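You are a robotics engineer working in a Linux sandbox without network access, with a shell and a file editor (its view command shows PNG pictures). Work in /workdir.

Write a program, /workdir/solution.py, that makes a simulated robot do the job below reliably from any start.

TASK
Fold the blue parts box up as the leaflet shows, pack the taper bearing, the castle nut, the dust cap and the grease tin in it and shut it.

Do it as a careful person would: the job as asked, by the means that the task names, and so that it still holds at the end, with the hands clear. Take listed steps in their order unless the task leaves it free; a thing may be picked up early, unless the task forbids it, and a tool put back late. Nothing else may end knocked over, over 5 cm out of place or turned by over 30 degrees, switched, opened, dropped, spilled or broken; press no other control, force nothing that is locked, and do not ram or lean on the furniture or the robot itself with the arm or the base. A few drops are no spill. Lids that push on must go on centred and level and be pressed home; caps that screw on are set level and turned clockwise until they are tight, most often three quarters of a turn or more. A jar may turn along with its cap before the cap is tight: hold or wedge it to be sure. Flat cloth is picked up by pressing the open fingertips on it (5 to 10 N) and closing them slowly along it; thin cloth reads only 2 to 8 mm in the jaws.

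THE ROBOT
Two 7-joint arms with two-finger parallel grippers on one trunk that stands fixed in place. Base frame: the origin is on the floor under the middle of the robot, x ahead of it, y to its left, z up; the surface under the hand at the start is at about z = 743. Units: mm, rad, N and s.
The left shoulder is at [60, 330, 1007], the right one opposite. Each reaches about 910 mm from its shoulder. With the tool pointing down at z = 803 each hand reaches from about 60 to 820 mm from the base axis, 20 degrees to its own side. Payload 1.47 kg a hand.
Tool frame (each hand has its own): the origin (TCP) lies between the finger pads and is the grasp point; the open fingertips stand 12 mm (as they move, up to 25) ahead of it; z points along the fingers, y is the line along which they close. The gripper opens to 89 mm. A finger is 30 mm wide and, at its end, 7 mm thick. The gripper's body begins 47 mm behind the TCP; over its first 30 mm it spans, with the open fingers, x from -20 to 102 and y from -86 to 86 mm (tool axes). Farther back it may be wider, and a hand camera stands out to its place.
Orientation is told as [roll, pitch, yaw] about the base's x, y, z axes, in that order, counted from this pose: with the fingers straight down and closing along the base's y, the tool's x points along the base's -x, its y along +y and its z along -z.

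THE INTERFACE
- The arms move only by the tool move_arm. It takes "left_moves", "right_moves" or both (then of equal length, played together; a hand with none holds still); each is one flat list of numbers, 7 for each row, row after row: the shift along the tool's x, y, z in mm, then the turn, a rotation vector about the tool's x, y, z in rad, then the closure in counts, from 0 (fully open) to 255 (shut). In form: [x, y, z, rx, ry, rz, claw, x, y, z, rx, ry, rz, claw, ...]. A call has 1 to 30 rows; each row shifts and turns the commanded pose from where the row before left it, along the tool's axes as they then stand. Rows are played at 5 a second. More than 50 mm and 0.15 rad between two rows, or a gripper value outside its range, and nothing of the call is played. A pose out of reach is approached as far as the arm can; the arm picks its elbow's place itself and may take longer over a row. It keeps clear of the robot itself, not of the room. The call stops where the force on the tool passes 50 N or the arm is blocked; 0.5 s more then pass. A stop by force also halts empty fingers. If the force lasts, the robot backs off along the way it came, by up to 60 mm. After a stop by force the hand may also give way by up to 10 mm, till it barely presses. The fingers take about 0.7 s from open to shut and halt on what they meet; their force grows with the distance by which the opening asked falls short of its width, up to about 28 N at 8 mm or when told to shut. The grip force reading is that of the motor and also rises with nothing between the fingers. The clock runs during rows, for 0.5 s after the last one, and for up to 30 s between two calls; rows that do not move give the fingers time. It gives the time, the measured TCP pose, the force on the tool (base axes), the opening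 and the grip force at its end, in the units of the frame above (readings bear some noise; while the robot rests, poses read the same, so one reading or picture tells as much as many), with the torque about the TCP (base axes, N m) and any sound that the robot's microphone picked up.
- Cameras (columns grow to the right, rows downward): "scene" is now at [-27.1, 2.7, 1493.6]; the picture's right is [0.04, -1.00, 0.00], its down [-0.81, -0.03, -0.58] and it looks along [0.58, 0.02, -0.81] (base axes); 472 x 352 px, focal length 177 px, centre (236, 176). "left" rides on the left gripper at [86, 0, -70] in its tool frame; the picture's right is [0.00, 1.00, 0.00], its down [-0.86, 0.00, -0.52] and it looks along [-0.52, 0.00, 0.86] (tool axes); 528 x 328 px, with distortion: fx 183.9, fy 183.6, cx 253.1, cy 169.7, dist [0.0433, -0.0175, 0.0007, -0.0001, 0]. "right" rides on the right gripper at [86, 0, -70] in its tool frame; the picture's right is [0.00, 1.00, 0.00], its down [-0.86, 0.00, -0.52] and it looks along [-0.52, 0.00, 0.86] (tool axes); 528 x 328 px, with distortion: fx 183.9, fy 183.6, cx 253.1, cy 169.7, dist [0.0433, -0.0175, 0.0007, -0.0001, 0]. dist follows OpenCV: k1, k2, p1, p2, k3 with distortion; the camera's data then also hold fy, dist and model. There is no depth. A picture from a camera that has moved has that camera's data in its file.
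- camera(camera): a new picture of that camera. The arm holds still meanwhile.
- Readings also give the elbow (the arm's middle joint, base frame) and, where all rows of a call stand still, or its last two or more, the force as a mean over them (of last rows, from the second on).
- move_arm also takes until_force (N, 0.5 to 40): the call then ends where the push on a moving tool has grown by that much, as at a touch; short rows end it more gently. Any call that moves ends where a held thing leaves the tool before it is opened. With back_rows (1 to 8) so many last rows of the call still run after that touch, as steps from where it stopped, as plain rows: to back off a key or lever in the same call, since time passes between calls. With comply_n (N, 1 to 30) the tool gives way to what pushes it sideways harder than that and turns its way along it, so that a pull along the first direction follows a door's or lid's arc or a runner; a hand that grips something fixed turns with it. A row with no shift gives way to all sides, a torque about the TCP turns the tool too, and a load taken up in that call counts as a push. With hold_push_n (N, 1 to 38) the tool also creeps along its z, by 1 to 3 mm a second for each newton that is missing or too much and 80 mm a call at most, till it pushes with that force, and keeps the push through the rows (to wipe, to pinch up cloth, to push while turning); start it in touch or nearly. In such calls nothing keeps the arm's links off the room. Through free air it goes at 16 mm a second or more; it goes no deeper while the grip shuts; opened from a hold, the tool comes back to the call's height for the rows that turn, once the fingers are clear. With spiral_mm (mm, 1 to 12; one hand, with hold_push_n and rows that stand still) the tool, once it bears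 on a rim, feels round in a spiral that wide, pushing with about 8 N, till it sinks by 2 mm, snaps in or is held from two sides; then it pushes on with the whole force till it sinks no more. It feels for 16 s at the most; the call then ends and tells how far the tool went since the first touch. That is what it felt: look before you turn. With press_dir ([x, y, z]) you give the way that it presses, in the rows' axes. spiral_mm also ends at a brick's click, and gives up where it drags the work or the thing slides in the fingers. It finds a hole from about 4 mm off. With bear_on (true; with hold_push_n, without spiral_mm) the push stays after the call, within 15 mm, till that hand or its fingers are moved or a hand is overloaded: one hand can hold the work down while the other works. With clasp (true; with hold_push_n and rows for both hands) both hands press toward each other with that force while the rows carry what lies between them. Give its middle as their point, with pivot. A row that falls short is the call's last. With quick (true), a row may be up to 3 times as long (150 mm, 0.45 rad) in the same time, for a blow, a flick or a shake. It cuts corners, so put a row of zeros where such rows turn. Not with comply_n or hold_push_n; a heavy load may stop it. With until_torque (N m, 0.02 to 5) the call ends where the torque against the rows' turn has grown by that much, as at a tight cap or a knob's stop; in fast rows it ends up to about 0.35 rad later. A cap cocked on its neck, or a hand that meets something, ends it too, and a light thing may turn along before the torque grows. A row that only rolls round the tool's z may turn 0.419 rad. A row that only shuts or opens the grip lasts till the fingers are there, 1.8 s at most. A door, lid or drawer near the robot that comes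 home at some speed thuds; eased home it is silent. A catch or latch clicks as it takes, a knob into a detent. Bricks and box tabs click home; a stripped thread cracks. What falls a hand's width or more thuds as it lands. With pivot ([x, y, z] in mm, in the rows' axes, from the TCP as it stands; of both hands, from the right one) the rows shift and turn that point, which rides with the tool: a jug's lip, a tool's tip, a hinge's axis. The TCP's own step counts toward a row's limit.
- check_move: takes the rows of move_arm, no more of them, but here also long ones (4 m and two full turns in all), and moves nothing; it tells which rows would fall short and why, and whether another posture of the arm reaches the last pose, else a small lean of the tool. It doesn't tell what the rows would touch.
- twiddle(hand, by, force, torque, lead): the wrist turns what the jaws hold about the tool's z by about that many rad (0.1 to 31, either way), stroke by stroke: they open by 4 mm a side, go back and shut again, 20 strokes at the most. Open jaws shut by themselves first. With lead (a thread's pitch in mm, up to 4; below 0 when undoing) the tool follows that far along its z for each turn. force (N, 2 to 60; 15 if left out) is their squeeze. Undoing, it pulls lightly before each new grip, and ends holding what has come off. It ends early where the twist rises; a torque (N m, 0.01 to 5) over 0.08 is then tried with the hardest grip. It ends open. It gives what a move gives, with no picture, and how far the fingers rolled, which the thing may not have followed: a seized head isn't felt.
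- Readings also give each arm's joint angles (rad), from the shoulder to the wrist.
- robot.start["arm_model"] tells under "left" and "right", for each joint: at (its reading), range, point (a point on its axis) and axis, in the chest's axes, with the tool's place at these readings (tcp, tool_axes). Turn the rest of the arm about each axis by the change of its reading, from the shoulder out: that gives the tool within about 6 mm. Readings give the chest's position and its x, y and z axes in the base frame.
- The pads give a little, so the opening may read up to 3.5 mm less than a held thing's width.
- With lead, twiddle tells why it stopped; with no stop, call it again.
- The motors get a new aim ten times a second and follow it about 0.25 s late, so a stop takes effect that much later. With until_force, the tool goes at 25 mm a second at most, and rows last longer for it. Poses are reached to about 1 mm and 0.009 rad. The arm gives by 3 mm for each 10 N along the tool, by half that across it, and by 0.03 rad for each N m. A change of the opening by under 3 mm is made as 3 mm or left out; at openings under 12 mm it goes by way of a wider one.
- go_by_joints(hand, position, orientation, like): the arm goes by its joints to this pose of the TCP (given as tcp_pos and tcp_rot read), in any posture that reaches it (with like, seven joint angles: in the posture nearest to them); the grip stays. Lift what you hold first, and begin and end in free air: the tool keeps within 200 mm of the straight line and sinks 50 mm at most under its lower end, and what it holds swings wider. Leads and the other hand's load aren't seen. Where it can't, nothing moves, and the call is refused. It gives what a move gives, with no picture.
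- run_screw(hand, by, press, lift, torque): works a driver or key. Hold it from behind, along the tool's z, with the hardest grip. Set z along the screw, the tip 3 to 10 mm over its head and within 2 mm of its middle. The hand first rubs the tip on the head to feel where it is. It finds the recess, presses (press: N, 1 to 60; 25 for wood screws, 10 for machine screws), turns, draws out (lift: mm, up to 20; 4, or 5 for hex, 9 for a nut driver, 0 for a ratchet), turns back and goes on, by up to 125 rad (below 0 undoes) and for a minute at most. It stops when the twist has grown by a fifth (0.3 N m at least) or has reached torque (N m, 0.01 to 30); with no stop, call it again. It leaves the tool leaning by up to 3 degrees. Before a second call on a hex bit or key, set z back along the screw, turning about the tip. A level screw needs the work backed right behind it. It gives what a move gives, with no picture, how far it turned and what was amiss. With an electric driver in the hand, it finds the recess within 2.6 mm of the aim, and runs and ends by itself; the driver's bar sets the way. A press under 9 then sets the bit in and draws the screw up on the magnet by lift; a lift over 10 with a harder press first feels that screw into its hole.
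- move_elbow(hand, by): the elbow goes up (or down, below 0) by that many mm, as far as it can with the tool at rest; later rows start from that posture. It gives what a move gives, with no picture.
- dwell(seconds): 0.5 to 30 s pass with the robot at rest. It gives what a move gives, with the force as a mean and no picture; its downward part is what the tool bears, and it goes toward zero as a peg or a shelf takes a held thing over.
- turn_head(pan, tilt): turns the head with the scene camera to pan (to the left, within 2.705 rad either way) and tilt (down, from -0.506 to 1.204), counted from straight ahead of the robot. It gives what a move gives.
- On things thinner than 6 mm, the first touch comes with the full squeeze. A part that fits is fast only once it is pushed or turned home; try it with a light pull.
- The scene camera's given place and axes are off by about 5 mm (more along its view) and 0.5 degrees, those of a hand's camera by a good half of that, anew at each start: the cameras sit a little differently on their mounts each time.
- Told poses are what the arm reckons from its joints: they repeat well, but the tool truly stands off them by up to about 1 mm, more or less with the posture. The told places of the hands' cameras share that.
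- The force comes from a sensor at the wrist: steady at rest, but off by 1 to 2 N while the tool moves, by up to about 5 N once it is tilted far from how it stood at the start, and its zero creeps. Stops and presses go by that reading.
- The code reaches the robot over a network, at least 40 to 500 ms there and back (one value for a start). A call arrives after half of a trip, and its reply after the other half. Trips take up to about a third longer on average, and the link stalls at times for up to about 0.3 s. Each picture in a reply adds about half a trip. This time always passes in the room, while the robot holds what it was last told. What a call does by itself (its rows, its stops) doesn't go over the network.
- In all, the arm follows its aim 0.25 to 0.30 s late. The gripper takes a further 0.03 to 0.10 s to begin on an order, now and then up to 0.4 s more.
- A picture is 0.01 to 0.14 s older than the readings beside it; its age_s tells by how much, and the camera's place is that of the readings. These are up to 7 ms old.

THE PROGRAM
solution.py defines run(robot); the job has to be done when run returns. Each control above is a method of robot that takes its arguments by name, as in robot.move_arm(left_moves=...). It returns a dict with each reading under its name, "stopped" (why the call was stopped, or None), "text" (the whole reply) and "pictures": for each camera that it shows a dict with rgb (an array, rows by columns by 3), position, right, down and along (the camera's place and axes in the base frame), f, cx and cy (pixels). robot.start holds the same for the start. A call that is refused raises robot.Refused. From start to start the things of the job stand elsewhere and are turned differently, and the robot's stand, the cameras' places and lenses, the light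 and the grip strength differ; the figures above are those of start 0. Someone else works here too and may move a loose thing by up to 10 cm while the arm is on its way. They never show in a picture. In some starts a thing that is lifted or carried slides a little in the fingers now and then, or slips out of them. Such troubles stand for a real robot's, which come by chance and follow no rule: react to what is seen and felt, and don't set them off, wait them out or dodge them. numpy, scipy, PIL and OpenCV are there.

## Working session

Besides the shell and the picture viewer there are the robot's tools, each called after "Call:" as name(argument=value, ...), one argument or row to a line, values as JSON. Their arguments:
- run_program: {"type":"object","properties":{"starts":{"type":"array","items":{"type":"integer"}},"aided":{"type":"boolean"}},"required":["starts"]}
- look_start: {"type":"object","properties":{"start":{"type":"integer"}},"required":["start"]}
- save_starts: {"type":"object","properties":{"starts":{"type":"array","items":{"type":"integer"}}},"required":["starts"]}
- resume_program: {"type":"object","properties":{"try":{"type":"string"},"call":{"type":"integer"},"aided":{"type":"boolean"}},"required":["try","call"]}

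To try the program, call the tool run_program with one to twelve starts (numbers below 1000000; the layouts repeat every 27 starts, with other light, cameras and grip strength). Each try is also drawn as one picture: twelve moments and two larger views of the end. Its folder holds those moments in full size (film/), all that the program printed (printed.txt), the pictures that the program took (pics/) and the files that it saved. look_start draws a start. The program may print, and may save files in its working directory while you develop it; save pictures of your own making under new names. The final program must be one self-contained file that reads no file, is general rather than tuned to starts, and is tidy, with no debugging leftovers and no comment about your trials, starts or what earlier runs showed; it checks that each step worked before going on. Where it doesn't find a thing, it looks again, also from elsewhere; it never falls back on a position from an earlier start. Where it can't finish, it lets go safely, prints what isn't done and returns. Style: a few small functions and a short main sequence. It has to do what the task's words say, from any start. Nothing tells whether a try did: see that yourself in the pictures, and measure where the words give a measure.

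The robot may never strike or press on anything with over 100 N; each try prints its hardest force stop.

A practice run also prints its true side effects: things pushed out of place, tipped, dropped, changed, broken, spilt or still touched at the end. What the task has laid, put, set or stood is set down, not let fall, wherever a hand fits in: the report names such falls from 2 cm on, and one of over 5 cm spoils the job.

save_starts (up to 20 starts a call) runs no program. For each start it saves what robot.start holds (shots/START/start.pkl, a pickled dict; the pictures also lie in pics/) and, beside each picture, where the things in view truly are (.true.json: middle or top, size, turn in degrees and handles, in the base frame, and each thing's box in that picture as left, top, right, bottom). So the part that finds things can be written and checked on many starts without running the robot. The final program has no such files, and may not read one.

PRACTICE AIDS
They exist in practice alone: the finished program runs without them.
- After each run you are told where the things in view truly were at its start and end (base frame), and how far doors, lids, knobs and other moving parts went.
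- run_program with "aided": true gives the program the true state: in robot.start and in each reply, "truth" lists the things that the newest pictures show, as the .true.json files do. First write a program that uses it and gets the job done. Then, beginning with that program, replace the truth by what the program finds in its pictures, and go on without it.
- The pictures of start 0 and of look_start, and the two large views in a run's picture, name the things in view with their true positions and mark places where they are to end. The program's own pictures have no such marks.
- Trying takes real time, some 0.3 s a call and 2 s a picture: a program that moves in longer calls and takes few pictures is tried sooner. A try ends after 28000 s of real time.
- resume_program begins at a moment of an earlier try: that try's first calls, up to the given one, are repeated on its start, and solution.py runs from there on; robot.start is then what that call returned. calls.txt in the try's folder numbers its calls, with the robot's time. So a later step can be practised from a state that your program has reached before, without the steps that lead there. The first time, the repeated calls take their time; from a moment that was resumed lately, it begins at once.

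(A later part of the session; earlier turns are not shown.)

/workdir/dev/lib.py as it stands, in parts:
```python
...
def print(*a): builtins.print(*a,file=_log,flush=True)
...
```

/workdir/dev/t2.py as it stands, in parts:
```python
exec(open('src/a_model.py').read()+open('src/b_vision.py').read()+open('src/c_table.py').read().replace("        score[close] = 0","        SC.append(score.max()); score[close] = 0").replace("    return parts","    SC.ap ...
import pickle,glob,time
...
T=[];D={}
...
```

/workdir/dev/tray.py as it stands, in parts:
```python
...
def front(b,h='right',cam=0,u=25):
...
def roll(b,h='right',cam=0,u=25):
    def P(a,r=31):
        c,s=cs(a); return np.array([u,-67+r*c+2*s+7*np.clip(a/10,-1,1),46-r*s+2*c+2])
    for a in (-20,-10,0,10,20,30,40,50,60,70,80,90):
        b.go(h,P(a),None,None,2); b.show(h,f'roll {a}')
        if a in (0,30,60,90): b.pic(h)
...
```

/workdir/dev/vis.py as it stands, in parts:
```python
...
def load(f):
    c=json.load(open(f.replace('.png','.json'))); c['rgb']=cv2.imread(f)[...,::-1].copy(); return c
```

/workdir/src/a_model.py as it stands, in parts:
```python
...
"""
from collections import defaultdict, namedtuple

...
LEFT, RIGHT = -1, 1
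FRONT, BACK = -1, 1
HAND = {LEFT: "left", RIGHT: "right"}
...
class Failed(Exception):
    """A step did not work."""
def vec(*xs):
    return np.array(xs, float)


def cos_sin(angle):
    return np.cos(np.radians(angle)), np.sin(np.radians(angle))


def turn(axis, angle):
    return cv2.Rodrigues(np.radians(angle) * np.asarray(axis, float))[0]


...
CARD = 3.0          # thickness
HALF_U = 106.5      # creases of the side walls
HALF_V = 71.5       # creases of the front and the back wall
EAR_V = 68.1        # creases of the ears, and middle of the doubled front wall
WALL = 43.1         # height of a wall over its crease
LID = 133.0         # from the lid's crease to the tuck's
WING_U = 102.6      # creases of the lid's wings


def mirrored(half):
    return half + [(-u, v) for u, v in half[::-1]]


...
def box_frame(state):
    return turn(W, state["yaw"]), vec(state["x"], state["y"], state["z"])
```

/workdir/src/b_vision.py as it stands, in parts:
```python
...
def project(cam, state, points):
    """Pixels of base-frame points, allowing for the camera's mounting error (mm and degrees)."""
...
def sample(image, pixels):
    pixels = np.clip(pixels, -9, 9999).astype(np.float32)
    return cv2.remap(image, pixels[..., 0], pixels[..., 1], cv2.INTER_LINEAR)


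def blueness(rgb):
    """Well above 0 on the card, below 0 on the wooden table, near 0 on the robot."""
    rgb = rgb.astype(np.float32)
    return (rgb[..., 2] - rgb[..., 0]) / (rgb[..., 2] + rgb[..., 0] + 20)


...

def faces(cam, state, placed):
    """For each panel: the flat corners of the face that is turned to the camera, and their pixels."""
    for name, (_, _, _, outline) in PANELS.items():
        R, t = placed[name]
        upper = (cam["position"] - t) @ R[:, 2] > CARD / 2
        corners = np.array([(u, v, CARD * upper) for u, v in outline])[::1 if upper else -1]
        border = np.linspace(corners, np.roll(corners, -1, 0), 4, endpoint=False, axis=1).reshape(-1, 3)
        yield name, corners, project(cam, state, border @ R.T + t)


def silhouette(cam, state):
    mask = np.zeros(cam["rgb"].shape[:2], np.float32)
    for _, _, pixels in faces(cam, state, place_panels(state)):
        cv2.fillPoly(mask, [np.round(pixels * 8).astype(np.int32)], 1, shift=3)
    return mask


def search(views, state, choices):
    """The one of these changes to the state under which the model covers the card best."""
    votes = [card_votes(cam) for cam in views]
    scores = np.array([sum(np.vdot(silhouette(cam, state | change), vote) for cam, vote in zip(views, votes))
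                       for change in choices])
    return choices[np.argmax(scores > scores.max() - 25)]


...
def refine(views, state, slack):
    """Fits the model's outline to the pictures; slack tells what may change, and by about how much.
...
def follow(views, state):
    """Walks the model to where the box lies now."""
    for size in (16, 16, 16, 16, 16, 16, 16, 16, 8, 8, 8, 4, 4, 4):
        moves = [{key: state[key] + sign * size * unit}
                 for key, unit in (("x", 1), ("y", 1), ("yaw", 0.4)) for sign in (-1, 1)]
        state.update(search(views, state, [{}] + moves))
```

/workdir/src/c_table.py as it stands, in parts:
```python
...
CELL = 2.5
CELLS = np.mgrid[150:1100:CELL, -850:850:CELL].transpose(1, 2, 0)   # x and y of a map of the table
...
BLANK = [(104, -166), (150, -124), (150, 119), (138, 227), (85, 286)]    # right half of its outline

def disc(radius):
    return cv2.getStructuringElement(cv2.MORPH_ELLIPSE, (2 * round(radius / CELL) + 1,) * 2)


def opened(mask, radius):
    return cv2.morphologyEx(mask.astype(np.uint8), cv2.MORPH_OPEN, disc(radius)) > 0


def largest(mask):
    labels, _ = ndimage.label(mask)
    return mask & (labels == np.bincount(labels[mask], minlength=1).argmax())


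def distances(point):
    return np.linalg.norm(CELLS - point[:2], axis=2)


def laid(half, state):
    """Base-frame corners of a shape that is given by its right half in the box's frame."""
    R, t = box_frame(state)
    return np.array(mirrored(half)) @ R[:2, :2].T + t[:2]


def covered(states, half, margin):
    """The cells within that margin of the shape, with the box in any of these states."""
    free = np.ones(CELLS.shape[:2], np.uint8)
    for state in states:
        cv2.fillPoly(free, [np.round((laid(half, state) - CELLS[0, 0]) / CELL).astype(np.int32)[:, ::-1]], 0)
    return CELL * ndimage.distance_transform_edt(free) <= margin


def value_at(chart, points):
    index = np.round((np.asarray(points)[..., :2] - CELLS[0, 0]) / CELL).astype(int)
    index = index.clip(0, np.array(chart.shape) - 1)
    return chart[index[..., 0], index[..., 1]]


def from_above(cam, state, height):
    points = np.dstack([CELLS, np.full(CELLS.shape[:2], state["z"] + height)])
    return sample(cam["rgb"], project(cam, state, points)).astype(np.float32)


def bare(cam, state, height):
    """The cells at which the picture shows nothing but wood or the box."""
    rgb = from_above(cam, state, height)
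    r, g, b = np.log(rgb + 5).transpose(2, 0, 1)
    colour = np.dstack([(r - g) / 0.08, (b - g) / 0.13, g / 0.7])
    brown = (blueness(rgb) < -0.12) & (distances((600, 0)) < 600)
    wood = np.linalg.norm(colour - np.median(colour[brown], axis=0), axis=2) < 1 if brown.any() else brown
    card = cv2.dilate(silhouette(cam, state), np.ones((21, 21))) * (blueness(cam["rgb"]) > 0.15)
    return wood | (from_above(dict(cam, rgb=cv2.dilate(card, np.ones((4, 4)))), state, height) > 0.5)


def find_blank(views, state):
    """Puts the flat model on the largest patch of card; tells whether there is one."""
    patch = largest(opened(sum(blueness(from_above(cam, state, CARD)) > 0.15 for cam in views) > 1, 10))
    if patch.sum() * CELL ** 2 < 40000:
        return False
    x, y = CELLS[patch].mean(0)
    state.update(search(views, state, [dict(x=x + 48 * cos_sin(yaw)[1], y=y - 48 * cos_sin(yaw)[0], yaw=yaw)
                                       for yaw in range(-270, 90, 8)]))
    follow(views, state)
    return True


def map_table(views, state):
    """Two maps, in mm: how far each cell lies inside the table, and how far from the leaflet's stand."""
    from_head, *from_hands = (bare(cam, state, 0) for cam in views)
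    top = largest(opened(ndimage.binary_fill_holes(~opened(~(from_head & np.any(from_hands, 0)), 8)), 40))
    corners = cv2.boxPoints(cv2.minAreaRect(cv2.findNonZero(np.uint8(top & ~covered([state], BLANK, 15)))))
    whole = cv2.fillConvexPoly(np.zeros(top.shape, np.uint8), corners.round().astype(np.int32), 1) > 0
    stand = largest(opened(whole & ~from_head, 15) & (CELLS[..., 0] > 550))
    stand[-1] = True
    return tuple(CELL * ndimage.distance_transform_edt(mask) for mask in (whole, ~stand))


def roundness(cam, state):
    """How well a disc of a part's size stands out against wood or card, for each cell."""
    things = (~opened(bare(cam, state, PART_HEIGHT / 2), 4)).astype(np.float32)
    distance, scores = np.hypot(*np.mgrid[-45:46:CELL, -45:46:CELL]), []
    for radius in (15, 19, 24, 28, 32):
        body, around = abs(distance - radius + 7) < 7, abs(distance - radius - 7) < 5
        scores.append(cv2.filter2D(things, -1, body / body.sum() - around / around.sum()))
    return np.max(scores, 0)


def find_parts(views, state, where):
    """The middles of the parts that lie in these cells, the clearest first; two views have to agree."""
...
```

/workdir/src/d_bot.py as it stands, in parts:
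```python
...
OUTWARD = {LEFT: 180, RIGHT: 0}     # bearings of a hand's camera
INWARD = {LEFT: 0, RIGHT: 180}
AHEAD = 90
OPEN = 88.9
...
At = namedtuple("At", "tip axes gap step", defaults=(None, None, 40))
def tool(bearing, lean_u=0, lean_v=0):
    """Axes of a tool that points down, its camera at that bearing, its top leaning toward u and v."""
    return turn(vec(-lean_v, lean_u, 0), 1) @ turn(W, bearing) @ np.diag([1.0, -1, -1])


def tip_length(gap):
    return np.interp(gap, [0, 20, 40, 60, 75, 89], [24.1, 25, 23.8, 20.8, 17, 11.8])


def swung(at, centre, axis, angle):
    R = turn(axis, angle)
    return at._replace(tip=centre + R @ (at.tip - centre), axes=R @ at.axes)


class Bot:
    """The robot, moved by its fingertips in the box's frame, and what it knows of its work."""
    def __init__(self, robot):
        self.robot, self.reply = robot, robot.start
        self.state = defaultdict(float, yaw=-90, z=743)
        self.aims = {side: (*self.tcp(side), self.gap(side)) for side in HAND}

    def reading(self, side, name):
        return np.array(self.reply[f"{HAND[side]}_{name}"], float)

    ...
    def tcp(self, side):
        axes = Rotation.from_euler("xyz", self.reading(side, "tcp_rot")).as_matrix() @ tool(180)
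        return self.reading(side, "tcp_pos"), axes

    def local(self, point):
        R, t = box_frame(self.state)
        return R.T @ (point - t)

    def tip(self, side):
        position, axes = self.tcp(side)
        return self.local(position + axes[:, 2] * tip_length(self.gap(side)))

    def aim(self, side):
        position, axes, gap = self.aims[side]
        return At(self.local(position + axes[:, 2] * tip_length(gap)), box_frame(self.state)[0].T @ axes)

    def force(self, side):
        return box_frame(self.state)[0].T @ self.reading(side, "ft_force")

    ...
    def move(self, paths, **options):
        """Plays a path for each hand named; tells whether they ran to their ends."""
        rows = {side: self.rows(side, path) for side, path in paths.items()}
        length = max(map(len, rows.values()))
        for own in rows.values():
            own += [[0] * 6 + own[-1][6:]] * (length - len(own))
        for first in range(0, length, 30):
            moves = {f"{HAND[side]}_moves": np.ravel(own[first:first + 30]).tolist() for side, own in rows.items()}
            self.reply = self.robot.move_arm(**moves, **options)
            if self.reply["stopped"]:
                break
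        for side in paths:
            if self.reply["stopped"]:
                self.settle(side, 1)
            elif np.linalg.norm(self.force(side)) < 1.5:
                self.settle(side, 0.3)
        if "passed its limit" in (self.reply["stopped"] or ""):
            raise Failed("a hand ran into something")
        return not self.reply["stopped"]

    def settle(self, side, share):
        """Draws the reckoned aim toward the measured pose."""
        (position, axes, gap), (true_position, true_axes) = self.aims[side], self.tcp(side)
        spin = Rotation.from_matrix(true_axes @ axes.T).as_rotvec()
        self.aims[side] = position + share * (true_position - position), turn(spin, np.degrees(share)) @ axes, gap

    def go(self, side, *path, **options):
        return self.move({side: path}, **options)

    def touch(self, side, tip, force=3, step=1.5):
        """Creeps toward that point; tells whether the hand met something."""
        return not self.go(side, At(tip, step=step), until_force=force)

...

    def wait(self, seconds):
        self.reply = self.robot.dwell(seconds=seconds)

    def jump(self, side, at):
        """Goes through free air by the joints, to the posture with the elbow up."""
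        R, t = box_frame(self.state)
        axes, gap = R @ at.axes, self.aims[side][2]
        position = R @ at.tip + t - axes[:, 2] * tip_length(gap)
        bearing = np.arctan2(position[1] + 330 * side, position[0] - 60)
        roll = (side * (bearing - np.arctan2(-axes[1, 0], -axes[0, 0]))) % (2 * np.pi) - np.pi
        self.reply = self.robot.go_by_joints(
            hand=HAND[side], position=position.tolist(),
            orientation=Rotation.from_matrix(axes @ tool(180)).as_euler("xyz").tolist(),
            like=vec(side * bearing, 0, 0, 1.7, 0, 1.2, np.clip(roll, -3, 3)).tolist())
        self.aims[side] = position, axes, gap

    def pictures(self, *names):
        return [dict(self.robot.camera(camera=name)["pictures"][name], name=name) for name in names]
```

View /workdir/dev/m.png

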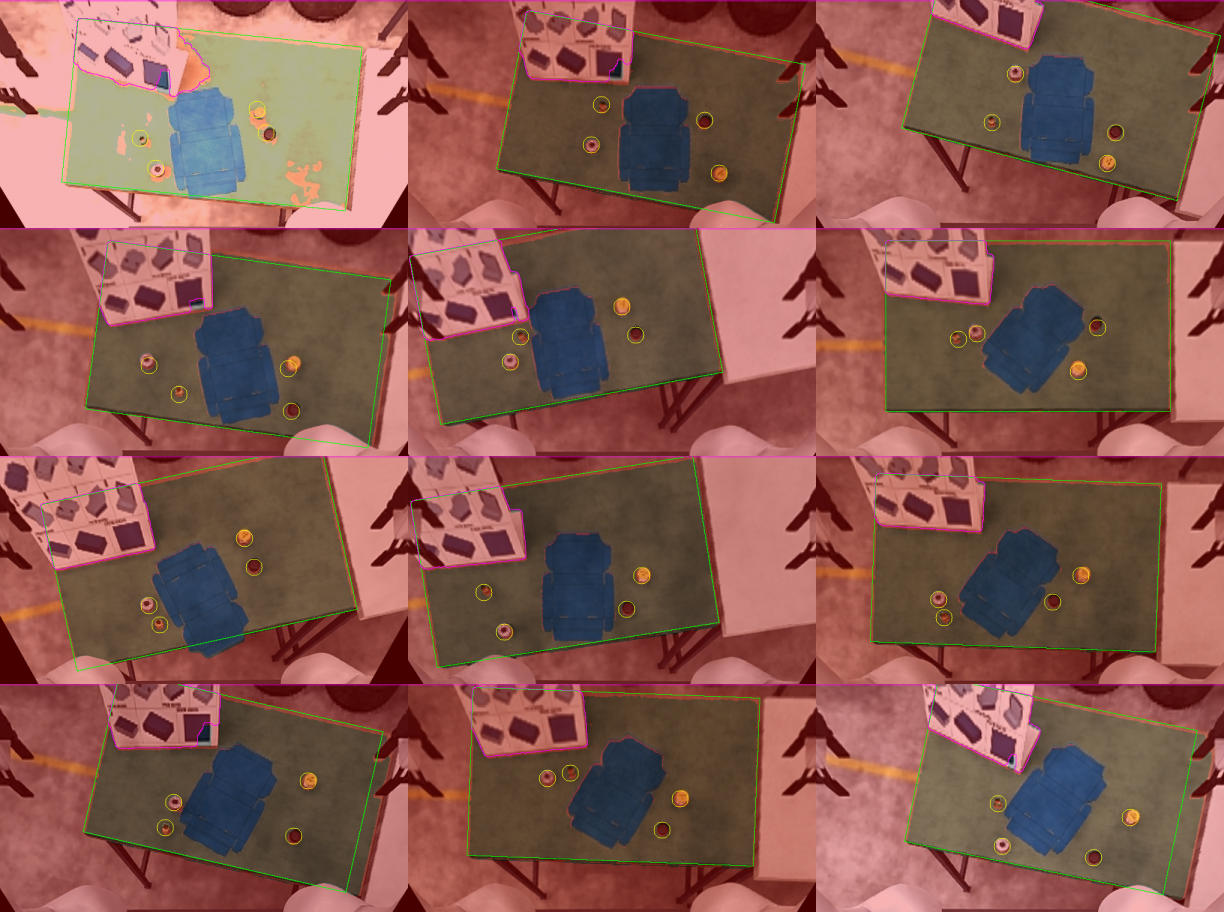

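```bash
cd /workdir && python3 - <<'E'
s=open('src/c_table.py').read()
s=s.replace('''    card = cv2.dilate(silhouette(cam, state), np.ones((21, 21))) * (blueness(cam["rgb"]) > 0.15)
    return wood | (from_above(dict(cam, rgb=cv2.dilate(card, np.ones((4, 4)))), state, height) > 0.5)
''','''    model = from_above(dict(cam, rgb=silhouette(cam, state)), state, height) > 0.5
    return wood | grown(grown(model, 12) & (blueness(rgb) > 0.1), 5)
''')
s=s.replace('''def disc(radius):
    return cv2.getStructuringElement(cv2.MORPH_ELLIPSE, (2 * round(radius / CELL) + 1,) * 2)


def opened(mask, radius):
    return cv2.morphologyEx(mask.astype(np.uint8), cv2.MORPH_OPEN, disc(radius)) > 0
''','''def grown(mask, radius):
    disc = cv2.getStructuringElement(cv2.MORPH_ELLIPSE, (2 * round(radius / CELL) + 1,) * 2)
    return cv2.dilate(mask.astype(np.uint8), disc) > 0


def opened(mask, radius):
    return grown(~grown(~mask, radius), radius)
''')
s=s.replace('''def covered(states, half, margin):
    """The cells within that margin of the shape, with the box in any of these states."""
    free = np.ones(CELLS.shape[:2], np.uint8)
    for state in states:
        cv2.fillPoly(free, [np.round((laid(half, state) - CELLS[0, 0]) / CELL).astype(np.int32)[:, ::-1]], 0)
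    return CELL * ndimage.distance_transform_edt(free) <= margin
''','''def covered(half, *states):
    """The cells under such a shape, with the box in any of these states."""
    return np.any([hull(laid(half, state)) for state in states], 0)


def hull(points):
    corners = cv2.convexHull(np.round((points - CELLS[0, 0]) / CELL)[:, ::-1].astype(np.int32))
    return cv2.fillConvexPoly(np.zeros(CELLS.shape[:2], np.uint8), corners, 1) > 0
''')
a=s.index('    corners = cv2.boxPoints'); b=s.index('def roundness')
s=s[:a]+'''    top = hull(cv2.boxPoints(cv2.minAreaRect(np.float32(CELLS[top & ~grown(covered(BLANK, state), 15)]))))
    pale = blueness(from_above(views[0], state, 0)) > -0.16
    stand = largest(opened(top & ~from_head & pale, 15) & (CELLS[..., 0] > 550))
    stand = hull(CELLS[stand]) if stand.any() else CELLS[..., 0] > 1090
    return tuple(CELL * ndimage.distance_transform_edt(mask) for mask in (top, ~stand))


'''+s[b:]
s=s.replace('''    x, y = CELLS[patch].mean(0)
    state.update(search(views, state, [dict(x=x + 48 * cos_sin(yaw)[1], y=y - 48 * cos_sin(yaw)[0], yaw=yaw)
                                       for yaw in range(-270, 90, 8)]))
''','''    state.update(search(views, state, [placed_at(CELLS[patch].mean(0), yaw) for yaw in range(-270, 90, 8)]))
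''')
open('src/c_table.py','w').write(s)
s=open('src/a_model.py').read()
s=s.replace("WING_U = 102.6      # creases of the lid's wings\n","WING_U = 102.6      # creases of the lid's wings\nMIDDLE = 48 * V     # of the flat blank\n")
s+='''

def middle_of(state):
    return vec(state["x"], state["y"]) + (turn(W, state["yaw"]) @ MIDDLE)[:2]


def placed_at(middle, yaw):
    x, y = middle - (turn(W, yaw) @ MIDDLE)[:2]
    return dict(x=x, y=y, yaw=yaw)
'''
open('src/a_model.py','w').write(s)
s=open('src/c_table.py').read()
s=s.replace('''    R, t = box_frame(state)
    return np.array(mirrored(half)) @ R[:2, :2].T + t[:2]''','''    return np.array(mirrored(half)) @ turn(W, state["yaw"])[:2, :2].T + (state["x"], state["y"])''')
open('src/c_table.py','w').write(s)
s=open('src/b_vision.py').read()
s=s.replace('''        border = np.linspace(corners, np.roll(corners, -1, 0), 4, endpoint=False, axis=1).reshape(-1, 3)
        yield name, corners, project(cam, state, border @ R.T + t)''','''        yield name, corners, project(cam, state, border(corners) @ R.T + t)''')
s=s.replace('''def faces(''','''def border(corners):
    """Four points on each edge of a polygon."""
    return np.vstack(np.linspace(corners, np.roll(corners, -1, 0), 4, endpoint=False, axis=1))


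def faces(''')
s=s[:s.index('    for size in (16')]+'''    size = 16
    while size >= 4:
        change = search(views, state, [{}] + [{key: state[key] + sign * size * unit} for sign in (-1, 1)
                                              for key, unit in (("x", 1), ("y", 1), ("yaw", 0.4))])
        state.update(change)
        size /= 1 if change else 2
'''
open('src/b_vision.py','w').write(s)
s=open('src/d_bot.py').read()
s=s.replace('''        self.aims = {side: (*self.tcp(side), self.gap(side)) for side in HAND}
''','''        self.aims = {side: (*self.tcp(side), self.gap(side)) for side in HAND}
        self.on_table = self.off_stand = None
        self.clicks = 0
''')
s=s.replace('''    def tip(self, side):''','''    def from_base(self, at):
        return at._replace(tip=self.local(at.tip), axes=box_frame(self.state)[0].T @ at.axes)

    def tip(self, side):''')
s=s.replace('''        return At(self.local(position + axes[:, 2] * tip_length(gap)), box_frame(self.state)[0].T @ axes)''','''        return self.from_base(At(position + axes[:, 2] * tip_length(gap), axes))''')
s=s.replace('''            if self.reply["stopped"]:
                break
''','''            self.clicks += self.reply["text"].count("click")
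            if self.reply["stopped"]:
                break
''').replace("< 1.5:","< 2:")
s=s.replace('''def swung(''','''def shoulder(side):
    return vec(60, -330 * side, 1007)


def away(side, point):
    """Bearing of a base-frame point from that shoulder; the wrist turns 170 either way from it."""
    x, y = point[:2] - shoulder(side)[:2]
    return np.degrees(np.arctan2(y, x))


def stretch(side, at):
    """How much of its length the arm needs for a base-frame waypoint."""
    x, y, z = at.tip - 271 * at.axes[:, 2] - shoulder(side)
    return np.hypot(np.hypot(x, y) - 76, z) / 649


def swung(''')
s=s.replace("np.arctan2(position[1] + 330 * side, position[0] - 60)","np.radians(away(side, position))")
s=s.replace('''    def wait(self''','''    def rise(self, side, height, gap=None):
        u, v, w = self.aim(side).tip
        self.go(side, At(vec(u, v, max(w, height)), gap=gap, step=25))

    def wait(self''')
open('src/d_bot.py','w').write(s)
E
cat > src/e_room.py <<'E'


def retried(step):
    """Runs a step until it tells that it worked, three times at the most."""
    def run_step(bot, *args):
        if not any(step(bot, *args) for _ in range(3)):
            raise Failed(f"could not {step.__name__.replace('_', ' ')}")
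    return run_step


# ---------------------------------------------------------------- looking

def mounts(*names):
    return {(name, i): (6 if name == "scene" else 3) / (1 if i < 3 else 10) for name in names for i in range(6)}


def rest(bot, *sides):
    """Takes empty hands up and to their own sides, from where their cameras see the box."""
    for side in sides:
        bot.rise(side, 150)
        bot.jump(side, At(vec(190 * side, -30, 190), tool(OUTWARD[side], 10 * side)))
    bot.move({side: [At(bot.aim(side).tip, gap=OPEN)] for side in sides})


def survey(bot, attempt=0):
    """Pictures of the whole table, with the arms aside; each attempt looks from another place."""
    x, y = [(430, 470), (500, 330), (370, 560)][attempt % 3]
    for side in HAND:
        bot.rise(side, 300 if bot.off_stand is None else 200, OPEN)
        bot.jump(side, bot.from_base(At(vec(x, -y * side, 1030), tool(-90 * side, 0, -8 * side))))
    return bot.pictures("scene", "left", "right")


def fit_box(views, state, folds):
    """Fits the box's place and these folds; tells whether enough of its outline was found."""
    for _ in range(2):
        for name, expected in folds.items():
            angles = sorted(range(min(expected, 0), 121, 6), key=lambda angle: abs(angle - expected))
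            state.update(search(views, state, [{name: angle} for angle in [expected] + angles]))
        follow(views, state)
    changes, fitting = refine(views, state, dict(x=6, y=6, yaw=3) | dict.fromkeys(folds, 4))
    state.update(changes)
    return fitting > 30


def look(bot, folds=None):
    """Finds the box again. Folds are given as expected and returned as seen."""
    folds = folds or {}
    bot.state.update(folds)
    views = bot.pictures("left", "right")
    if not (fit_box(views, bot.state, folds) or fit_box(views + bot.pictures("scene"), bot.state, folds)):
        raise Failed("lost sight of the box")
    return [bot.state[name] for name in folds]


def press_blank(bot, side, bearing):
    """Sets the open fingertips down on the middle of the flat blank."""
    axes = tool(bearing - bot.state["yaw"])
    bot.go(side, At(MIDDLE + 110 * W, axes, 75), At(MIDDLE + 25 * W, step=20))
    return bot.touch(side, MIDDLE - 20 * W)


def find_box(bot):
    """Finds the blank, feels the table's height on it and maps the table."""
    bot.reply = bot.robot.turn_head(pan=0, tilt=0.95)
    if not any(find_blank(survey(bot, attempt), bot.state) for attempt in range(3)):
        raise Failed("found no blue blank")
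    side = LEFT if bot.state["y"] > 0 else RIGHT
    if not press_blank(bot, side, away(side, middle_of(bot.state))):
        raise Failed("felt no table")
    bot.state["z"] += bot.tip(side)[2] - CARD
    views = survey(bot)
    views += survey(bot, 1)[1:]
    if not find_blank(views, bot.state):
        raise Failed("lost sight of the blank")
    bot.state.update(refine(views, bot.state, dict(x=10, y=10, yaw=4) | mounts("scene", "left", "right"))[0])
    bot.on_table, bot.off_stand = map_table(views, bot.state)


@retried
def calibrate_cameras(bot):
    """Finds how the hand cameras sit on their mounts, from views of the blank all round."""
    before, views = middle_of(bot.state), []
    for side in HAND:
        for bearing in (OUTWARD[side], AHEAD, INWARD[side]):
            bot.go(side, At(vec(45 * side, -10, 130), tool(bearing), OPEN))
            views += bot.pictures(HAND[side])
        bot.go(side, At(vec(120 * side, -20, 160), tool(AHEAD)))
        rest(bot, side)
    look(bot)
    if np.linalg.norm(middle_of(bot.state) - before) > 8:
        return False
    bot.state.update(refine(views, bot.state, dict(x=6, y=6, yaw=3) | mounts("left", "right"))[0])
    return True


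# ---------------------------------------------------------------- handling the parts

def loose_parts(bot, count):
    """Where the parts lie that are not in the box; looks from more places till that many are seen."""
    views = []
    for attempt in range(3):
        views += survey(bot, attempt)[bool(attempt):]
        fit_box(views, bot.state, {})
        tray = covered([(110, -75), (110, 75)], bot.state) & (bot.state["front"] > 45)
        parts = find_parts(views, bot.state, (bot.on_table > 5) & (bot.off_stand > 15) & ~tray)
        if len(parts) >= count:
            return parts[:count]
    raise Failed("did not find all the parts")


def plan_grasp(bot, part, others):
    """The hand, and its base-frame waypoint, that takes a part with the most room and the least lean."""
    def cost(side, bearing, lean):
        at = waypoint(side, bearing, lean)
        x, y, z = at.axes.T
        fingers = [part + 46 * y, part - 46 * y]
        body = [part + a * x + b * y - 70 * z for a, b in ((110, 45), (110, -45), (0, 90), (0, -90))]
        crowding = sum(max(0, 50 - np.linalg.norm(finger - other)) for finger in fingers for other in others)
        crowding += 8 * value_at(box, fingers).sum() + (15 - value_at(bot.off_stand, body)).clip(0).sum()
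        return crowding + lean / 2 + abs(bearing) / 30 + 5 * stretch(side, at) + 900 * max(0, stretch(side, at) - 0.94)

    def waypoint(side, bearing, lean):
        return At(part + 5 * W, turn(W, away(side, part) + bearing) @ tool(0, -lean))

    box = grown(covered(BLANK, bot.state), 5)
    best = min(product(HAND, range(-90, 91, 15), range(0, 41, 5)), key=lambda choice: cost(*choice))
    return best[0], waypoint(*best)


def pick_up(bot, part, others):
    """Takes a part after a close look and lifts it a little; returns the hand, or None if it missed."""
    side, grasp = plan_grasp(bot, part, others)
    at = bot.from_base(grasp)
    back = -at.axes[:, 2]
    bot.go(side, At(at.tip + 150 * back, at.axes, OPEN), At(at.tip + 90 * back))
    seen = find_parts(bot.pictures(HAND[side]), bot.state, distances(part) < 30)
    if not seen:
        return None
    tip = bot.local(seen[0]) + 5 * W
    bot.go(side, At(tip + 32 * W, gap=76, step=20))
    if bot.touch(side, tip, 5, 4) and bot.tip(side)[2] > 9:
        return None
    bot.grip(side)
    bot.go(side, At(tip + 24 * W, step=8))
    return side if holds_part(bot, side) else None


def holds_part(bot, side):
    return not bot.reply["stopped"] and 20 < bot.gap(side) < 60


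def set_down(bot, side, height):
    """Lowers the held part till it stands on a surface at about that height, and leaves it there."""
    u, v, _ = bot.aim(side).tip
    bot.touch(side, vec(u, v, height), 3, 3)
    gap = max(bot.gap(side), 30) + 9
    bot.go(side, *[At(bot.aim(side).tip + W, gap=gap)] * 3, At(vec(u, v, 70), step=15))


def park(bot, part, others, taken):
    """Moves a part to the nearest free place that is easy to reach."""
    side = pick_up(bot, part, others)
    if side:
        free = ~grown(taken, 15) & (bot.on_table > 60) & (bot.off_stand > 125)
        free &= (abs(distances(shoulder(side)) - 470) < 170) & (side * (bot.state["y"] - CELLS[..., 1]) > 0)
        for other in others:
            free &= distances(other) > 90
        place = vec(*CELLS[free][distances(part)[free].argmin()], part[2]) if free.any() else part
        axes = turn(W, away(side, place) - away(side, part)) @ bot.aim(side).axes
        bot.go(side, At(bot.local(place) + 29 * W, axes, step=20))
        set_down(bot, side, 0)


# ---------------------------------------------------------------- making room

WORK_AREA = [(120, -195), (195, -100), (195, 180), (100, 295)]   # the blank, and the fingers around it


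def best_place(bot, front):
    """The handiest place for the box that is clear of the stand and has table under it out to v = front."""
    origins, best = CELLS[::3, ::3].reshape(-1, 1, 2), []
    for yaw in range(-120, -59, 3):
        turned = dict(x=0, y=0, yaw=yaw)
        on_table = value_at(bot.on_table, origins + laid([(50, front)], turned)).min(1)
        outline = np.vstack([border(laid(BLANK, turned)), border(laid([(320, 120)], turned))])
        off_stand = value_at(bot.off_stand, origins + outline).min(1)
        x, y = origins[:, 0].T
        cost = ((x - 510) / 40) ** 2 + (y / 60) ** 2 + ((yaw + 90) / 10) ** 2 + 99 * ((on_table < 15) | (off_stand < 25))
        best.append((cost.min(), x[cost.argmin()], y[cost.argmin()], yaw))
    return dict(zip(("x", "y", "yaw"), min(best)[1:]))


def way_to(start, goal):
    """Places of the box from start to goal."""
    spin = (goal["yaw"] - start["yaw"] + 180) % 360 - 180
    shift = middle_of(goal) - middle_of(start)
    shares = np.linspace(0, 1, 1 + int(max(abs(spin) / 3, np.linalg.norm(shift) / 8)))
    return [placed_at(middle_of(start) + share * shift, start["yaw"] + share * spin) for share in shares]


def slide(bot, side, way, **options):
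    """Takes the box along these places with the hand that holds it."""
    at = bot.aim(side)
    frames = [box_frame(bot.state | place) for place in way]
    bot.go(side, *[bot.from_base(At(R @ at.tip + t, R @ at.axes)) for R, t in frames], **options)
    bot.state.update(way[-1])


def clear_away(bot, taken):
    """Parks the parts that lie in these cells or are hard to reach."""
    far = np.min([distances(shoulder(side)) for side in HAND], 0) > 660
    taken = grown(taken, 35) | far | (bot.off_stand < 100)
    for _ in range(9):
        parts = loose_parts(bot, 4)
        in_the_way = [part for part in parts if value_at(taken, part)]
        if not in_the_way:
            return
        part = min(in_the_way, key=lambda place: place[0])
        park(bot, part, [other for other in parts if other is not part], taken)
    raise Failed("could not move the parts out of the way")


def make_room(bot):
    """Moves the parts aside and slides the blank to where both hands can work on it."""
    goal = best_place(bot, -185)
    later = way_to(goal, best_place(bot, -100))
    clear_away(bot, grown(covered(BLANK, *way_to(bot.state, goal)), 10) | covered(WORK_AREA, *later))
    for _ in range(8):
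        way = way_to(bot.state, goal)[:28]
        if len(way) < 2:
            break
        side = LEFT if way[0]["y"] + way[-1]["y"] > 0 else RIGHT
        press_blank(bot, side, away(side, middle_of(bot.state)) - (way[-1]["yaw"] - way[0]["yaw"]) / 2)
        slide(bot, side, way, hold_push_n=6)
        bot.rise(side, 30)
        fit_box(survey(bot, 1), bot.state, {})
    if len(way_to(bot.state, goal)) > 3:
        raise Failed("could not slide the blank into place")
    rest(bot, LEFT, RIGHT)
    calibrate_cameras(bot)
E
sed -i 's/^from collections import defaultdict, namedtuple/from collections import defaultdict, namedtuple\nfrom itertools import product/' src/a_model.py
cat > src/f_fold.py <<'E'


# ---------------------------------------------------------------- folding the tray

HOLD = 36       # N with which a hand pins the floor down
SET_TIME = 5    # s for which a fold is held beyond its angle, as the card springs back by 40 %


def hold(bot, side, u, v, lean=0):
    """Pins the floor to the table with the shut fingertips."""
    axes = tool(AHEAD, lean * side)
    bot.go(side, At(vec(u, v, 70), axes, 0), At(vec(u, v, 10), step=12))
    if not bot.touch(side, vec(u, v, -5)):
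        raise Failed("felt no floor")
    press = axes.T @ bot.give(side, -W)
    bot.go(side, *[bot.aim(side)] * 7, hold_push_n=HOLD, bear_on=True, press_dir=list(press / np.linalg.norm(press)))


def unhold(bot, side):
    bot.go(side, At(bot.aim(side).tip + bot.give(side, HOLD * W) + 6 * W, step=8))
    bot.settle(side, 1)
    bot.rise(side, 70)


def pry(bot, side, crease, out, length, bearing, top, push, lift):
    """Bends a flat flap up by the friction of a finger pad on its edge; tells whether the pad held."""
    start = crease + (length - 22) * out
    bot.go(side, At(start + 60 * W, tool(bearing, *5 * out[:2]), 60), At(start + 10 * W, step=12))
    bot.touch(side, start)
    level = max(bot.tip(side)[2], 3) * W
    if level[2] > 6.5 or not bot.touch(side, start - 22 * out + level - 0.5 * W, 6, 1):
        return False
    edge = bot.tip(side) * (1, 1, 0) + level

    def at(angle):
        c, s = cos_sin(angle)
        along, across = c * out + s * W, c * W - s * out
        give = bot.give(side, lift * min(1, angle / 20) * across - push * along) * (1, 1, min(1, angle / 12))
        return At(edge + length * (along - out) + give)

    bot.go(side, At(edge - 1.5 * W), At(at(0).tip - 1.5 * W, step=2))
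    bot.go(side, *map(at, range(0, top + 1, 3)))
    pressed, end = bot.force(side), bot.aim(side).tip
    bot.go(side, At(end + 12 * out, step=3), At(end + 45 * out, step=8))
    return np.linalg.norm(pressed - bot.force(side)) > 4


@retried
def fold_side(bot, side):
    out, crease = side * U, side * HALF_U * U

    def at(angle):
        c, s = cos_sin(angle)
        if angle <= 90:
            return At(crease + (9 + WALL * c + 1.5 * s) * out + max(2.5, WALL * s - 5 * c - 12.5) * W)
        give = bot.give(side, np.interp(angle, [135, 147], [4, 22]) * (c * W - s * out))
        return At(crease + (7 + 33 * c + 1.5 * s) * out + (1.5 + 33 * s - 1.5 * c) * W + give)

    if bot.state["side", side] > 18 or pry(bot, side, crease, out, WALL, AHEAD, top=54, push=14, lift=4.5):
        bot.go(side, *[At(crease + 62 * out + 60 * W, tool(AHEAD), 0)] * 3, At(crease + 56 * out + 3 * W, step=12))
        bot.go(side, *map(at, range(15, 136, 6)), *map(at, range(138, 157, 2)))
        bot.wait(SET_TIME)
        bot.go(side, *map(at, range(152, 74, -7)))
    bot.rise(side, 110, OPEN)
    return look(bot, {("side", side): 82, ("ear", side, FRONT): -41, ("ear", side, BACK): -41})[0] > 65


@retried
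def fold_ear(bot, side, end):
    def at(angle):
        c, s = cos_sin(angle)
        along, behind = end * c * V - side * s * U, side * c * U + end * s * V
        corner = (3 * behind).clip(-1, 1) * (12, 15, 0)     # of the finger, which touches the ear
        return At(vec(side * HALF_U, end * EAR_V, np.interp(angle, [-10, 30], [22, 8]))
                  + (36 + corner @ along) * along + (abs(behind) @ (12, 15, 0) + 1.5) * behind)

    bot.go(side, At(at(-60).tip + 50 * W, tool(AHEAD), 0), At(at(-60).tip, step=12), *map(at, range(-50, 151, 10)))
    bot.wait(SET_TIME)
    bot.go(side, *map(at, range(140, 69, -10)), At(at(70).tip + 55 * W), At(vec(150 * side, 30 * end, 100), gap=OPEN))
    return look(bot, {("ear", side, end): 83, ("side", side): 88})[0] > 62


def raise_front(bot):
    """Lifts the three strips of the front wall together and curls the inner one in over the ears."""
    def arc(radius, dv, dw, angles):
        return [(dv - HALF_V - radius * c, dw + 1.5 + radius * s) for c, s in map(cos_sin, angles)]

    def path(points, step):
        return [At(vec(25, v, w), tool(OUTWARD[RIGHT], 8), 0, step) for v, w in points]

    bot.go(RIGHT, *path([(-180, 70)] * 3, 30), *path([(-180, 5)], 12))
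    bot.go(RIGHT, *path(arc(80, -12, -22, np.linspace(18, 65, 12)) + arc(68, -10, -5, np.linspace(65, 90, 6))
                        + arc(66, -8, 0, np.linspace(95, 110, 6)), 6))
    bot.go(RIGHT, *path([(-45, 60), (-42, 55), (-36, 50), (-28, 44), (-28, 34), (-29, 20), (-30, 12), (-33, 7),
                         (-37, 5), (-41, 4), (-45, 3)], 3))
    bot.wait(SET_TIME)
    bot.go(RIGHT, *path([(-30, 12)], 4), *path([(-28, 100)], 25))


def lock_front(bot):
    """Squeezes the doubled front wall flat and presses its tabs home in the floor."""
    def at(v, w, gap, lean=0, step=4):
        c, s = cos_sin(lean)
        return At(vec(20, v + c * gap / 2, w + s * gap / 2), tool(OUTWARD[RIGHT], 0, -lean), gap, step)

    bot.go(RIGHT, at(-115, 90, 86, 25, 30), at(-115, 60, 86, 25, 15), at(-112, 22, 86, 25, 10))
    bot.go(RIGHT, at(-90, 31, 86, 25), *[at(-72, 35, gap, 25) for gap in (86, 78, 70, 62, 54, 46, 40)],
           at(-74, 36, 40, 10), at(-75, 32, 40), at(-75, 22, 36), at(-75, 14, 32), at(-75, 8, 28), at(-75, 6, 24))
    for v, gap in ((-74, 18), (-74, 12), (-68, 0)):
        bot.go(RIGHT, at(v, 6, gap))
    flat = 7 < bot.grip(RIGHT) < 12
    bot.go(RIGHT, *[at(-88, 6, 40)] * 3, at(-88, 70, 40, step=15))
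    if flat:
        bot.go(RIGHT, *[at(-68, 60, 0, step=10)] * 4, at(-68, 52, 0))
        bot.touch(RIGHT, vec(20, -68, 38), 4, 2)
        top = bot.tip(RIGHT)
        bot.go(RIGHT, *[At(top + bot.give(RIGHT, -36 * W), step=2)] * 3, At(top, step=5), At(top + 25 * W))
    return flat


@retried
def fold_front_wall(bot):
    if bot.state["front"] < 35:
        if bot.state["front"] + bot.state["rim"] > 18 or pry(
                bot, RIGHT, vec(25, -117, 0), -V, 46, OUTWARD[RIGHT], top=75, push=13, lift=6):
            raise_front(bot)
        bot.rise(RIGHT, 120, OPEN)
        if look(bot, dict(front=52, rim=57, inner=34))[0] < 35:
            return False
    flat = lock_front(bot)
    bot.rise(RIGHT, 130, OPEN)
    walls = {(part, side, *end): 90 for side in HAND for part, *end in (["side"], ["ear", FRONT])}
    bot.state.update(walls, rim=90, inner=90)
    return look(bot, dict(front=90))[0] > 78 and flat and bot.clicks > 0


def take_wall(bot, side, u=62, lean=0):
    """Holds the tray by its front wall."""
    place = vec(u * side, -EAR_V, 12)
    bot.go(side, At(place + 65 * W, tool(OUTWARD[side], lean * side), 40), At(place, step=10))
    if not 7 < bot.grip(side) < 13:
        raise Failed("missed the front wall")
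    bot.go(side, At(place - 2 * W))


def leave_wall(bot, side):
    tip = bot.tip(side)
    bot.go(side, *[At(tip, gap=40)] * 3, At(tip + 70 * W, step=20), At(tip + vec(90 * side, 0, 120)))


def fold_tray(bot):
    """The leaflet's steps 2 to 5: sides, front ears, front wall and inner wall."""
    hold(bot, LEFT, -60, 0)
    look(bot)
    fold_side(bot, RIGHT)
    unhold(bot, LEFT)
    bot.go(LEFT, At(vec(-150, 0, 90)))
    hold(bot, RIGHT, 60, 0)
    look(bot)
    fold_side(bot, LEFT)
    fold_ear(bot, LEFT, FRONT)
    unhold(bot, RIGHT)
    bot.go(RIGHT, At(vec(150, -30, 100)))
    hold(bot, LEFT, -55, 25, lean=15)
    look(bot)
    fold_ear(bot, RIGHT, FRONT)
    fold_front_wall(bot)
    unhold(bot, LEFT)
    rest(bot, LEFT, RIGHT)


def fold_back_ears(bot):
    """Step 6, after drawing the tray nearer to the robot."""
    look(bot)
    take_wall(bot, RIGHT)
    slide(bot, RIGHT, way_to(bot.state, best_place(bot, -100)))
    look(bot)
    fold_ear(bot, LEFT, BACK)
    leave_wall(bot, RIGHT)
    take_wall(bot, LEFT)
    look(bot)
    fold_ear(bot, RIGHT, BACK)


# ---------------------------------------------------------------- folding the lid

BACK_CREASE = vec(0, HALF_V, CARD / 2)
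UPRIGHT_V = 73      # where the lid stands while its flaps are folded


def on_back(u, length, angle):
    """A point on the back wall and the lid beyond it, raised by that angle."""
    c, s = cos_sin(angle)
    return BACK_CREASE + vec(u, length * c, length * s)


def wing_grip(side):
    return At(vec(124 * side, UPRIGHT_V, 131), tool(INWARD[side], 30 * side))


def check_card(bot, side, what):
    if not 1.5 < bot.gap(side) < 6:
        raise Failed(f"missed {what}")


def reach_in(bot, side, at, what):
    """Comes in along the fingers and pinches the card."""
    bot.jump(side, At(at.tip - 100 * at.axes[:, 2], at.axes))
    bot.go(side, *[At(at.tip - 75 * at.axes[:, 2], gap=50)] * 2, At(at.tip, step=12))
    bot.grip(side)
    check_card(bot, side, what)


def draw_out(bot, side, gap=22):
    at = bot.aim(side)
    bot.go(side, *[At(at.tip, gap=gap)] * 4, At(at.tip - 60 * at.axes[:, 2], step=12))


def raise_lid(bot):
    """Step 7. The left hand tips the tray, so that a right finger gets under the lid and stands it up."""
    def under(angle):
        return on_back(130, 125, angle) - vec(0, 43, 40 * cos_sin(angle)[0])

    wall, pivot = bot.aim(LEFT), vec(0, -73, 0)
    bot.go(RIGHT, At(vec(185, 135, 100), wing_grip(RIGHT).axes, 88))
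    bot.go(LEFT, *[swung(wall, pivot, U, angle) for angle in np.linspace(0, 17, 10)])
    bot.go(RIGHT, At(vec(170, 135, 36), step=12), At(vec(130, 135, 36), step=6))
    bot.move({LEFT: [swung(wall, pivot, U, angle) for angle in np.linspace(17, -1, 12)],
              RIGHT: [At(tip) for tip in np.linspace(vec(130, 135, 36), under(45), 12)]})
    bot.go(RIGHT, *[At(under(angle)) for angle in np.linspace(45, 100, 14)])
    bot.wait(3)
    bot.go(RIGHT, *[At(wing_grip(RIGHT).tip - 0.47 * gap * V, gap=gap) for gap in (75, 62, 44, 26, 13, 0, 0, 0)])
    check_card(bot, RIGHT, "the lid")
    bot.state["back"] = 89


def fold_wing(bot, side):
    """Turns the pinched wing in, then squeezes it against the lid so that it stays square."""
    def turned(angles):
        return [swung(wing_grip(side), vec(WING_U * side, UPRIGHT_V, 0), -side * W, angle) for angle in angles]

    def astride(u, behind, gap, up=0, step=40):
        return At(vec(u * side, UPRIGHT_V + behind - gap / 2, 128 + up), tool(INWARD[side], 45 * side), gap, step)

    bot.go(side, *turned(np.linspace(0, 105, 16)))
    bot.wait(3)
    bot.go(side, *turned(np.linspace(105, 60, 7)))
    draw_out(bot, side)
    bot.go(side, astride(165, 4.5, 30, 25), astride(140, 4.5, 30), astride(80, 4.5, 30, step=4))
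    bot.go(side, *[astride(80, 1.5, gap) for gap in (26, 22, 18, 14, 14)])
    bot.wait(SET_TIME)
    bot.go(side, *[astride(80, 3, gap) for gap in (22, 32, 42, 52, 52)], astride(135, 3, 52, 20, 10),
           astride(170, 3, 52, 70))
    bot.jump(side, At(vec(190 * side, -60, 170), tool(OUTWARD[side], 20 * side)))
    if not 70 < look(bot, {("wing", side): 94})[0] < 120:
        raise Failed("a wing of the lid did not stay folded")


def fold_tuck(bot):
    """Slides the right hand up from the lid to the tuck and bends that while laying the lid back."""
    grip, tip = At(on_back(45, 188, 89), tool(OUTWARD[RIGHT], 0, 1)), bot.aim(RIGHT).tip

    def at(lid, tuck):
        return swung(swung(grip, on_back(0, WALL + LID, 89), U, tuck), BACK_CREASE, U, lid - 89)

    bot.go(RIGHT, *[At(tip - gap / 2 * V, gap=gap) for gap in (4, 8, 14, 14)])
    bot.go(RIGHT, At(grip.tip - 6 * V, grip.axes, step=6), *[At(grip.tip - gap / 2 * V, gap=gap) for gap in (8, 0, 0, 0)])
    check_card(bot, RIGHT, "the tuck")
    bot.go(RIGHT, *[at(89 - 39 * share, 90 * share) for share in np.linspace(0, 1, 20)])
    bot.wait(3)
    bot.go(RIGHT, *[at(50, tuck) for tuck in np.linspace(90, 52, 7)])
    draw_out(bot, RIGHT)


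def fold_lid_flaps(bot):
    """Step 8: one hand holds the lid upright while the other folds a wing; then the tuck."""
    def take_top(side):
        reach_in(bot, side, At(vec(55 * side, UPRIGHT_V, 166), tool(OUTWARD[side], 20 * side)), "the lid")

    leave_wall(bot, LEFT)
    look(bot)
    bot.go(LEFT, At(vec(-160, -30, 260)))
    take_top(LEFT)
    fold_wing(bot, RIGHT)
    bot.go(RIGHT, At(vec(160, -30, 260)))
    take_top(RIGHT)
    draw_out(bot, LEFT, 30)
    bot.go(LEFT, At(vec(-180, 60, 250)))
    reach_in(bot, LEFT, wing_grip(LEFT), "the left wing")
    fold_wing(bot, LEFT)
    take_wall(bot, LEFT, u=70, lean=15)
    fold_tuck(bot)
    leave_wall(bot, LEFT)
    bot.go(RIGHT, At(bot.aim(RIGHT).tip + vec(120, -60, 10)))
    rest(bot, LEFT, RIGHT)
    if look(bot, OPEN_LID)[2] < 30:
        raise Failed("the tuck did not stay folded")


# ---------------------------------------------------------------- packing and shutting

OPEN_LID = dict(back=43, lid=0, tuck=49)
PLACES = [vec(45 * side, 25 * end, 0) for end in (BACK, FRONT) for side in HAND]


def free_places(bot):
    """The places in the tray at which the hand cameras see no part."""
    R, t = box_frame(bot.state)
    views = bot.pictures("left", "right")
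    spot = np.mgrid[-12:13:3, -12:13:3, 12:13].T.reshape(1, -1, 3)
    return [place for place in PLACES for cam in [views[int(place[0] > 0)]]
            if (sample(blueness(cam["rgb"]), project(cam, bot.state, (place + spot) @ R.T + t)) > 0.15).mean() > 0.7]


def put_in(bot, side, places):
    """Carries the held part low to the box, over its side wall and onto the nearest of these places."""
    axes = bot.aim(side).axes
    axes = turn(W, AHEAD - np.degrees(np.arctan2(axes[1, 0], axes[0, 0]))) @ axes
    place = max(places, key=lambda place: side * place[0])
    bot.rise(side, 62)
    bot.go(side, At(vec(170 * side, place[1], 62), axes, step=30), At(place + 62 * W, step=30))
    if holds_part(bot, side):
        look(bot)
        bot.go(side, At(place + 62 * W), At(place + 30 * W, step=12))
        set_down(bot, side, CARD)
    bot.go(side, At(vec(130 * side, -20, 130)))


def pack(bot):
    places = PLACES
    for _ in range(10):
        part, *others = sorted(loose_parts(bot, len(places)), key=lambda part: abs(bot.local(part)[0]))
        side = pick_up(bot, part, others)
        if side:
            put_in(bot, side, places)
            bot.move({side: [At(vec(70 * side, -10, 170), tool(OUTWARD[side], 5 * side), OPEN)] for side in HAND})
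            look(bot)
            places = free_places(bot)
        if not places:
            return
    raise Failed("could not get all the parts into the box")


def on_lid(angle, length):
    """A point on the outside of the lid while that stands open by this angle over the upright back wall."""
    c, s = cos_sin(angle)
    return vec(25, HALF_V - length * c + 1.5 * s, 1.5 + WALL + length * s + 1.5 * c)


def rear_finger(point, lean, gap, step=6):
    """The waypoint that puts the right hand's rear fingertip there."""
    c, s = cos_sin(lean)
    return At(point - gap / 2 * vec(0, c, s), tool(OUTWARD[RIGHT], 0, -lean), gap, step)


def both_fingers(rear, front):
    _, dv, dw = rear - front
    return rear_finger(rear, np.degrees(np.arctan2(dw, dv)), np.hypot(dv, dw), 3)


def pull_lid_over(bot):
    """Hooks a right finger behind the lid and draws it over, with a left finger as a stop in front."""
    def hook(angle):
        behind, lean = np.interp(angle, [43, 70], [12, 2]), np.interp(angle, [43, 70], [12, 3])
        return rear_finger(on_back(25, WALL + LID + 1.5, angle) + vec(0, behind, -13), lean, 60)

    def lower(angles):
        path = [rear_finger(on_lid(angle, np.interp(angle, [20, 60, 90], [104, 100, 118])), 0, 66) for angle in angles]
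        return bot.go(RIGHT, *path, until_force=15)

    start = bot.state["back"] + 0.75 * bot.state["lid"]
    bot.go(LEFT, At(vec(-70, -100, 100), tool(OUTWARD[LEFT], -30, -15), 0), At(vec(-15, -92, 34), step=12),
           At(vec(-15, -82, 34), step=4))
    tip, axes = hook(start)[:2]
    bot.go(RIGHT, At(tip + vec(40, -90, 80), axes, 60), At(tip + 62 * W), At(tip + 12 * V, step=12))
    bot.go(RIGHT, *map(hook, np.linspace(start, 85, 14)))
    free = lower(np.linspace(90, 45, 11))
    bot.go(LEFT, At(vec(-160, -110, 70)), At(vec(-170, 30, 110), tool(OUTWARD[LEFT], -30, 8), OPEN))
    return free and lower(np.linspace(45, 21, 11))


def tuck_in(bot):
    """Bends the tuck in behind the front wall and presses the lid home, with a left finger as a stop behind."""
    def tuck(share):
        lid = 21 - 2 * share
        c, s = cos_sin(49 + 42 * share - lid)
        return on_lid(lid, 101) + 5 * share * V, on_lid(lid, LID) + vec(0, 5 * share - 26 * c - 1.5 * s - 0.5, 1.5 * c - 26 * s - 1.4)

    bot.go(LEFT, At(vec(-160, 105, 70), gap=0), At(vec(-20, 105, 60)), At(vec(-15, 100, 22), step=10),
           At(vec(-15, 84, 22), step=4))
    bot.go(RIGHT, *[both_fingers(*tuck(share)) for share in np.linspace(-0.1, 1, 14)])
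    entered = bot.go(RIGHT, both_fingers(on_lid(13.5, 101) + 5 * V, vec(*tuck(1)[1][:2], 50)), until_force=10)
    if entered:
        bot.go(RIGHT, *[rear_finger(on_lid(13.5 - 3 * share, 101) + 5 * V, 27 - 27 * share, 42 + 28 * share)
                        for share in np.linspace(0, 1, 6)])
        bot.go(RIGHT, rear_finger(on_lid(-4, 101) + 5 * V, 0, 70, 3), until_force=10)
        bot.wait(2 * SET_TIME)
    bot.go(LEFT, At(vec(-15, 100, 30), step=8), At(vec(-170, 100, 70)))
    bot.go(RIGHT, At(bot.aim(RIGHT).tip + 50 * W, step=3))


@retried
def shut_lid(bot):
    """Step 9."""
    rest(bot, LEFT, RIGHT)
    look(bot, OPEN_LID)
    if pull_lid_over(bot):
        look(bot, dict(back=90, lid=69))
        tuck_in(bot)
    rest(bot, LEFT, RIGHT)
    bot.wait(SET_TIME)
    bot.state["tuck"] = 88
    back, lid = look(bot, dict(back=88, lid=92))
    return back > 80 and back + lid > 174


# ---------------------------------------------------------------- the job

def let_go(bot):
    """Opens the hands, after lowering a part that they may hold, and lifts them clear."""
    for side in HAND:
        try:
            if 20 < bot.gap(side) < 60 and bot.aims[side][2] == 0:
                set_down(bot, side, 0)
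            draw_out(bot, side, max(bot.gap(side), 25))
            bot.rise(side, 230)
        except (Failed, bot.robot.Refused) as error:
            print(f"The {HAND[side]} hand may not be clear: {error}.")


def run(robot):
    bot = Bot(robot)
    steps = [find_box, make_room, fold_tray, fold_back_ears, raise_lid, fold_lid_flaps, pack, shut_lid]
    for done, step in enumerate(steps):
        try:
            step(bot)
        except (Failed, robot.Refused) as error:
            print(f"Stopped: {error}. Not done:", ", ".join(step.__name__.replace("_", " ") for step in steps[done:]))
            return let_go(bot)
    print("The box is folded, packed and shut.")
E
python3 - <<'E'
s=open('/workdir/src/e_room.py').read()
s=s.replace("    def run_step(bot, *args):","    @wraps(step)\n    def run_step(bot, *args):")
open('/workdir/src/e_room.py','w').write(s)
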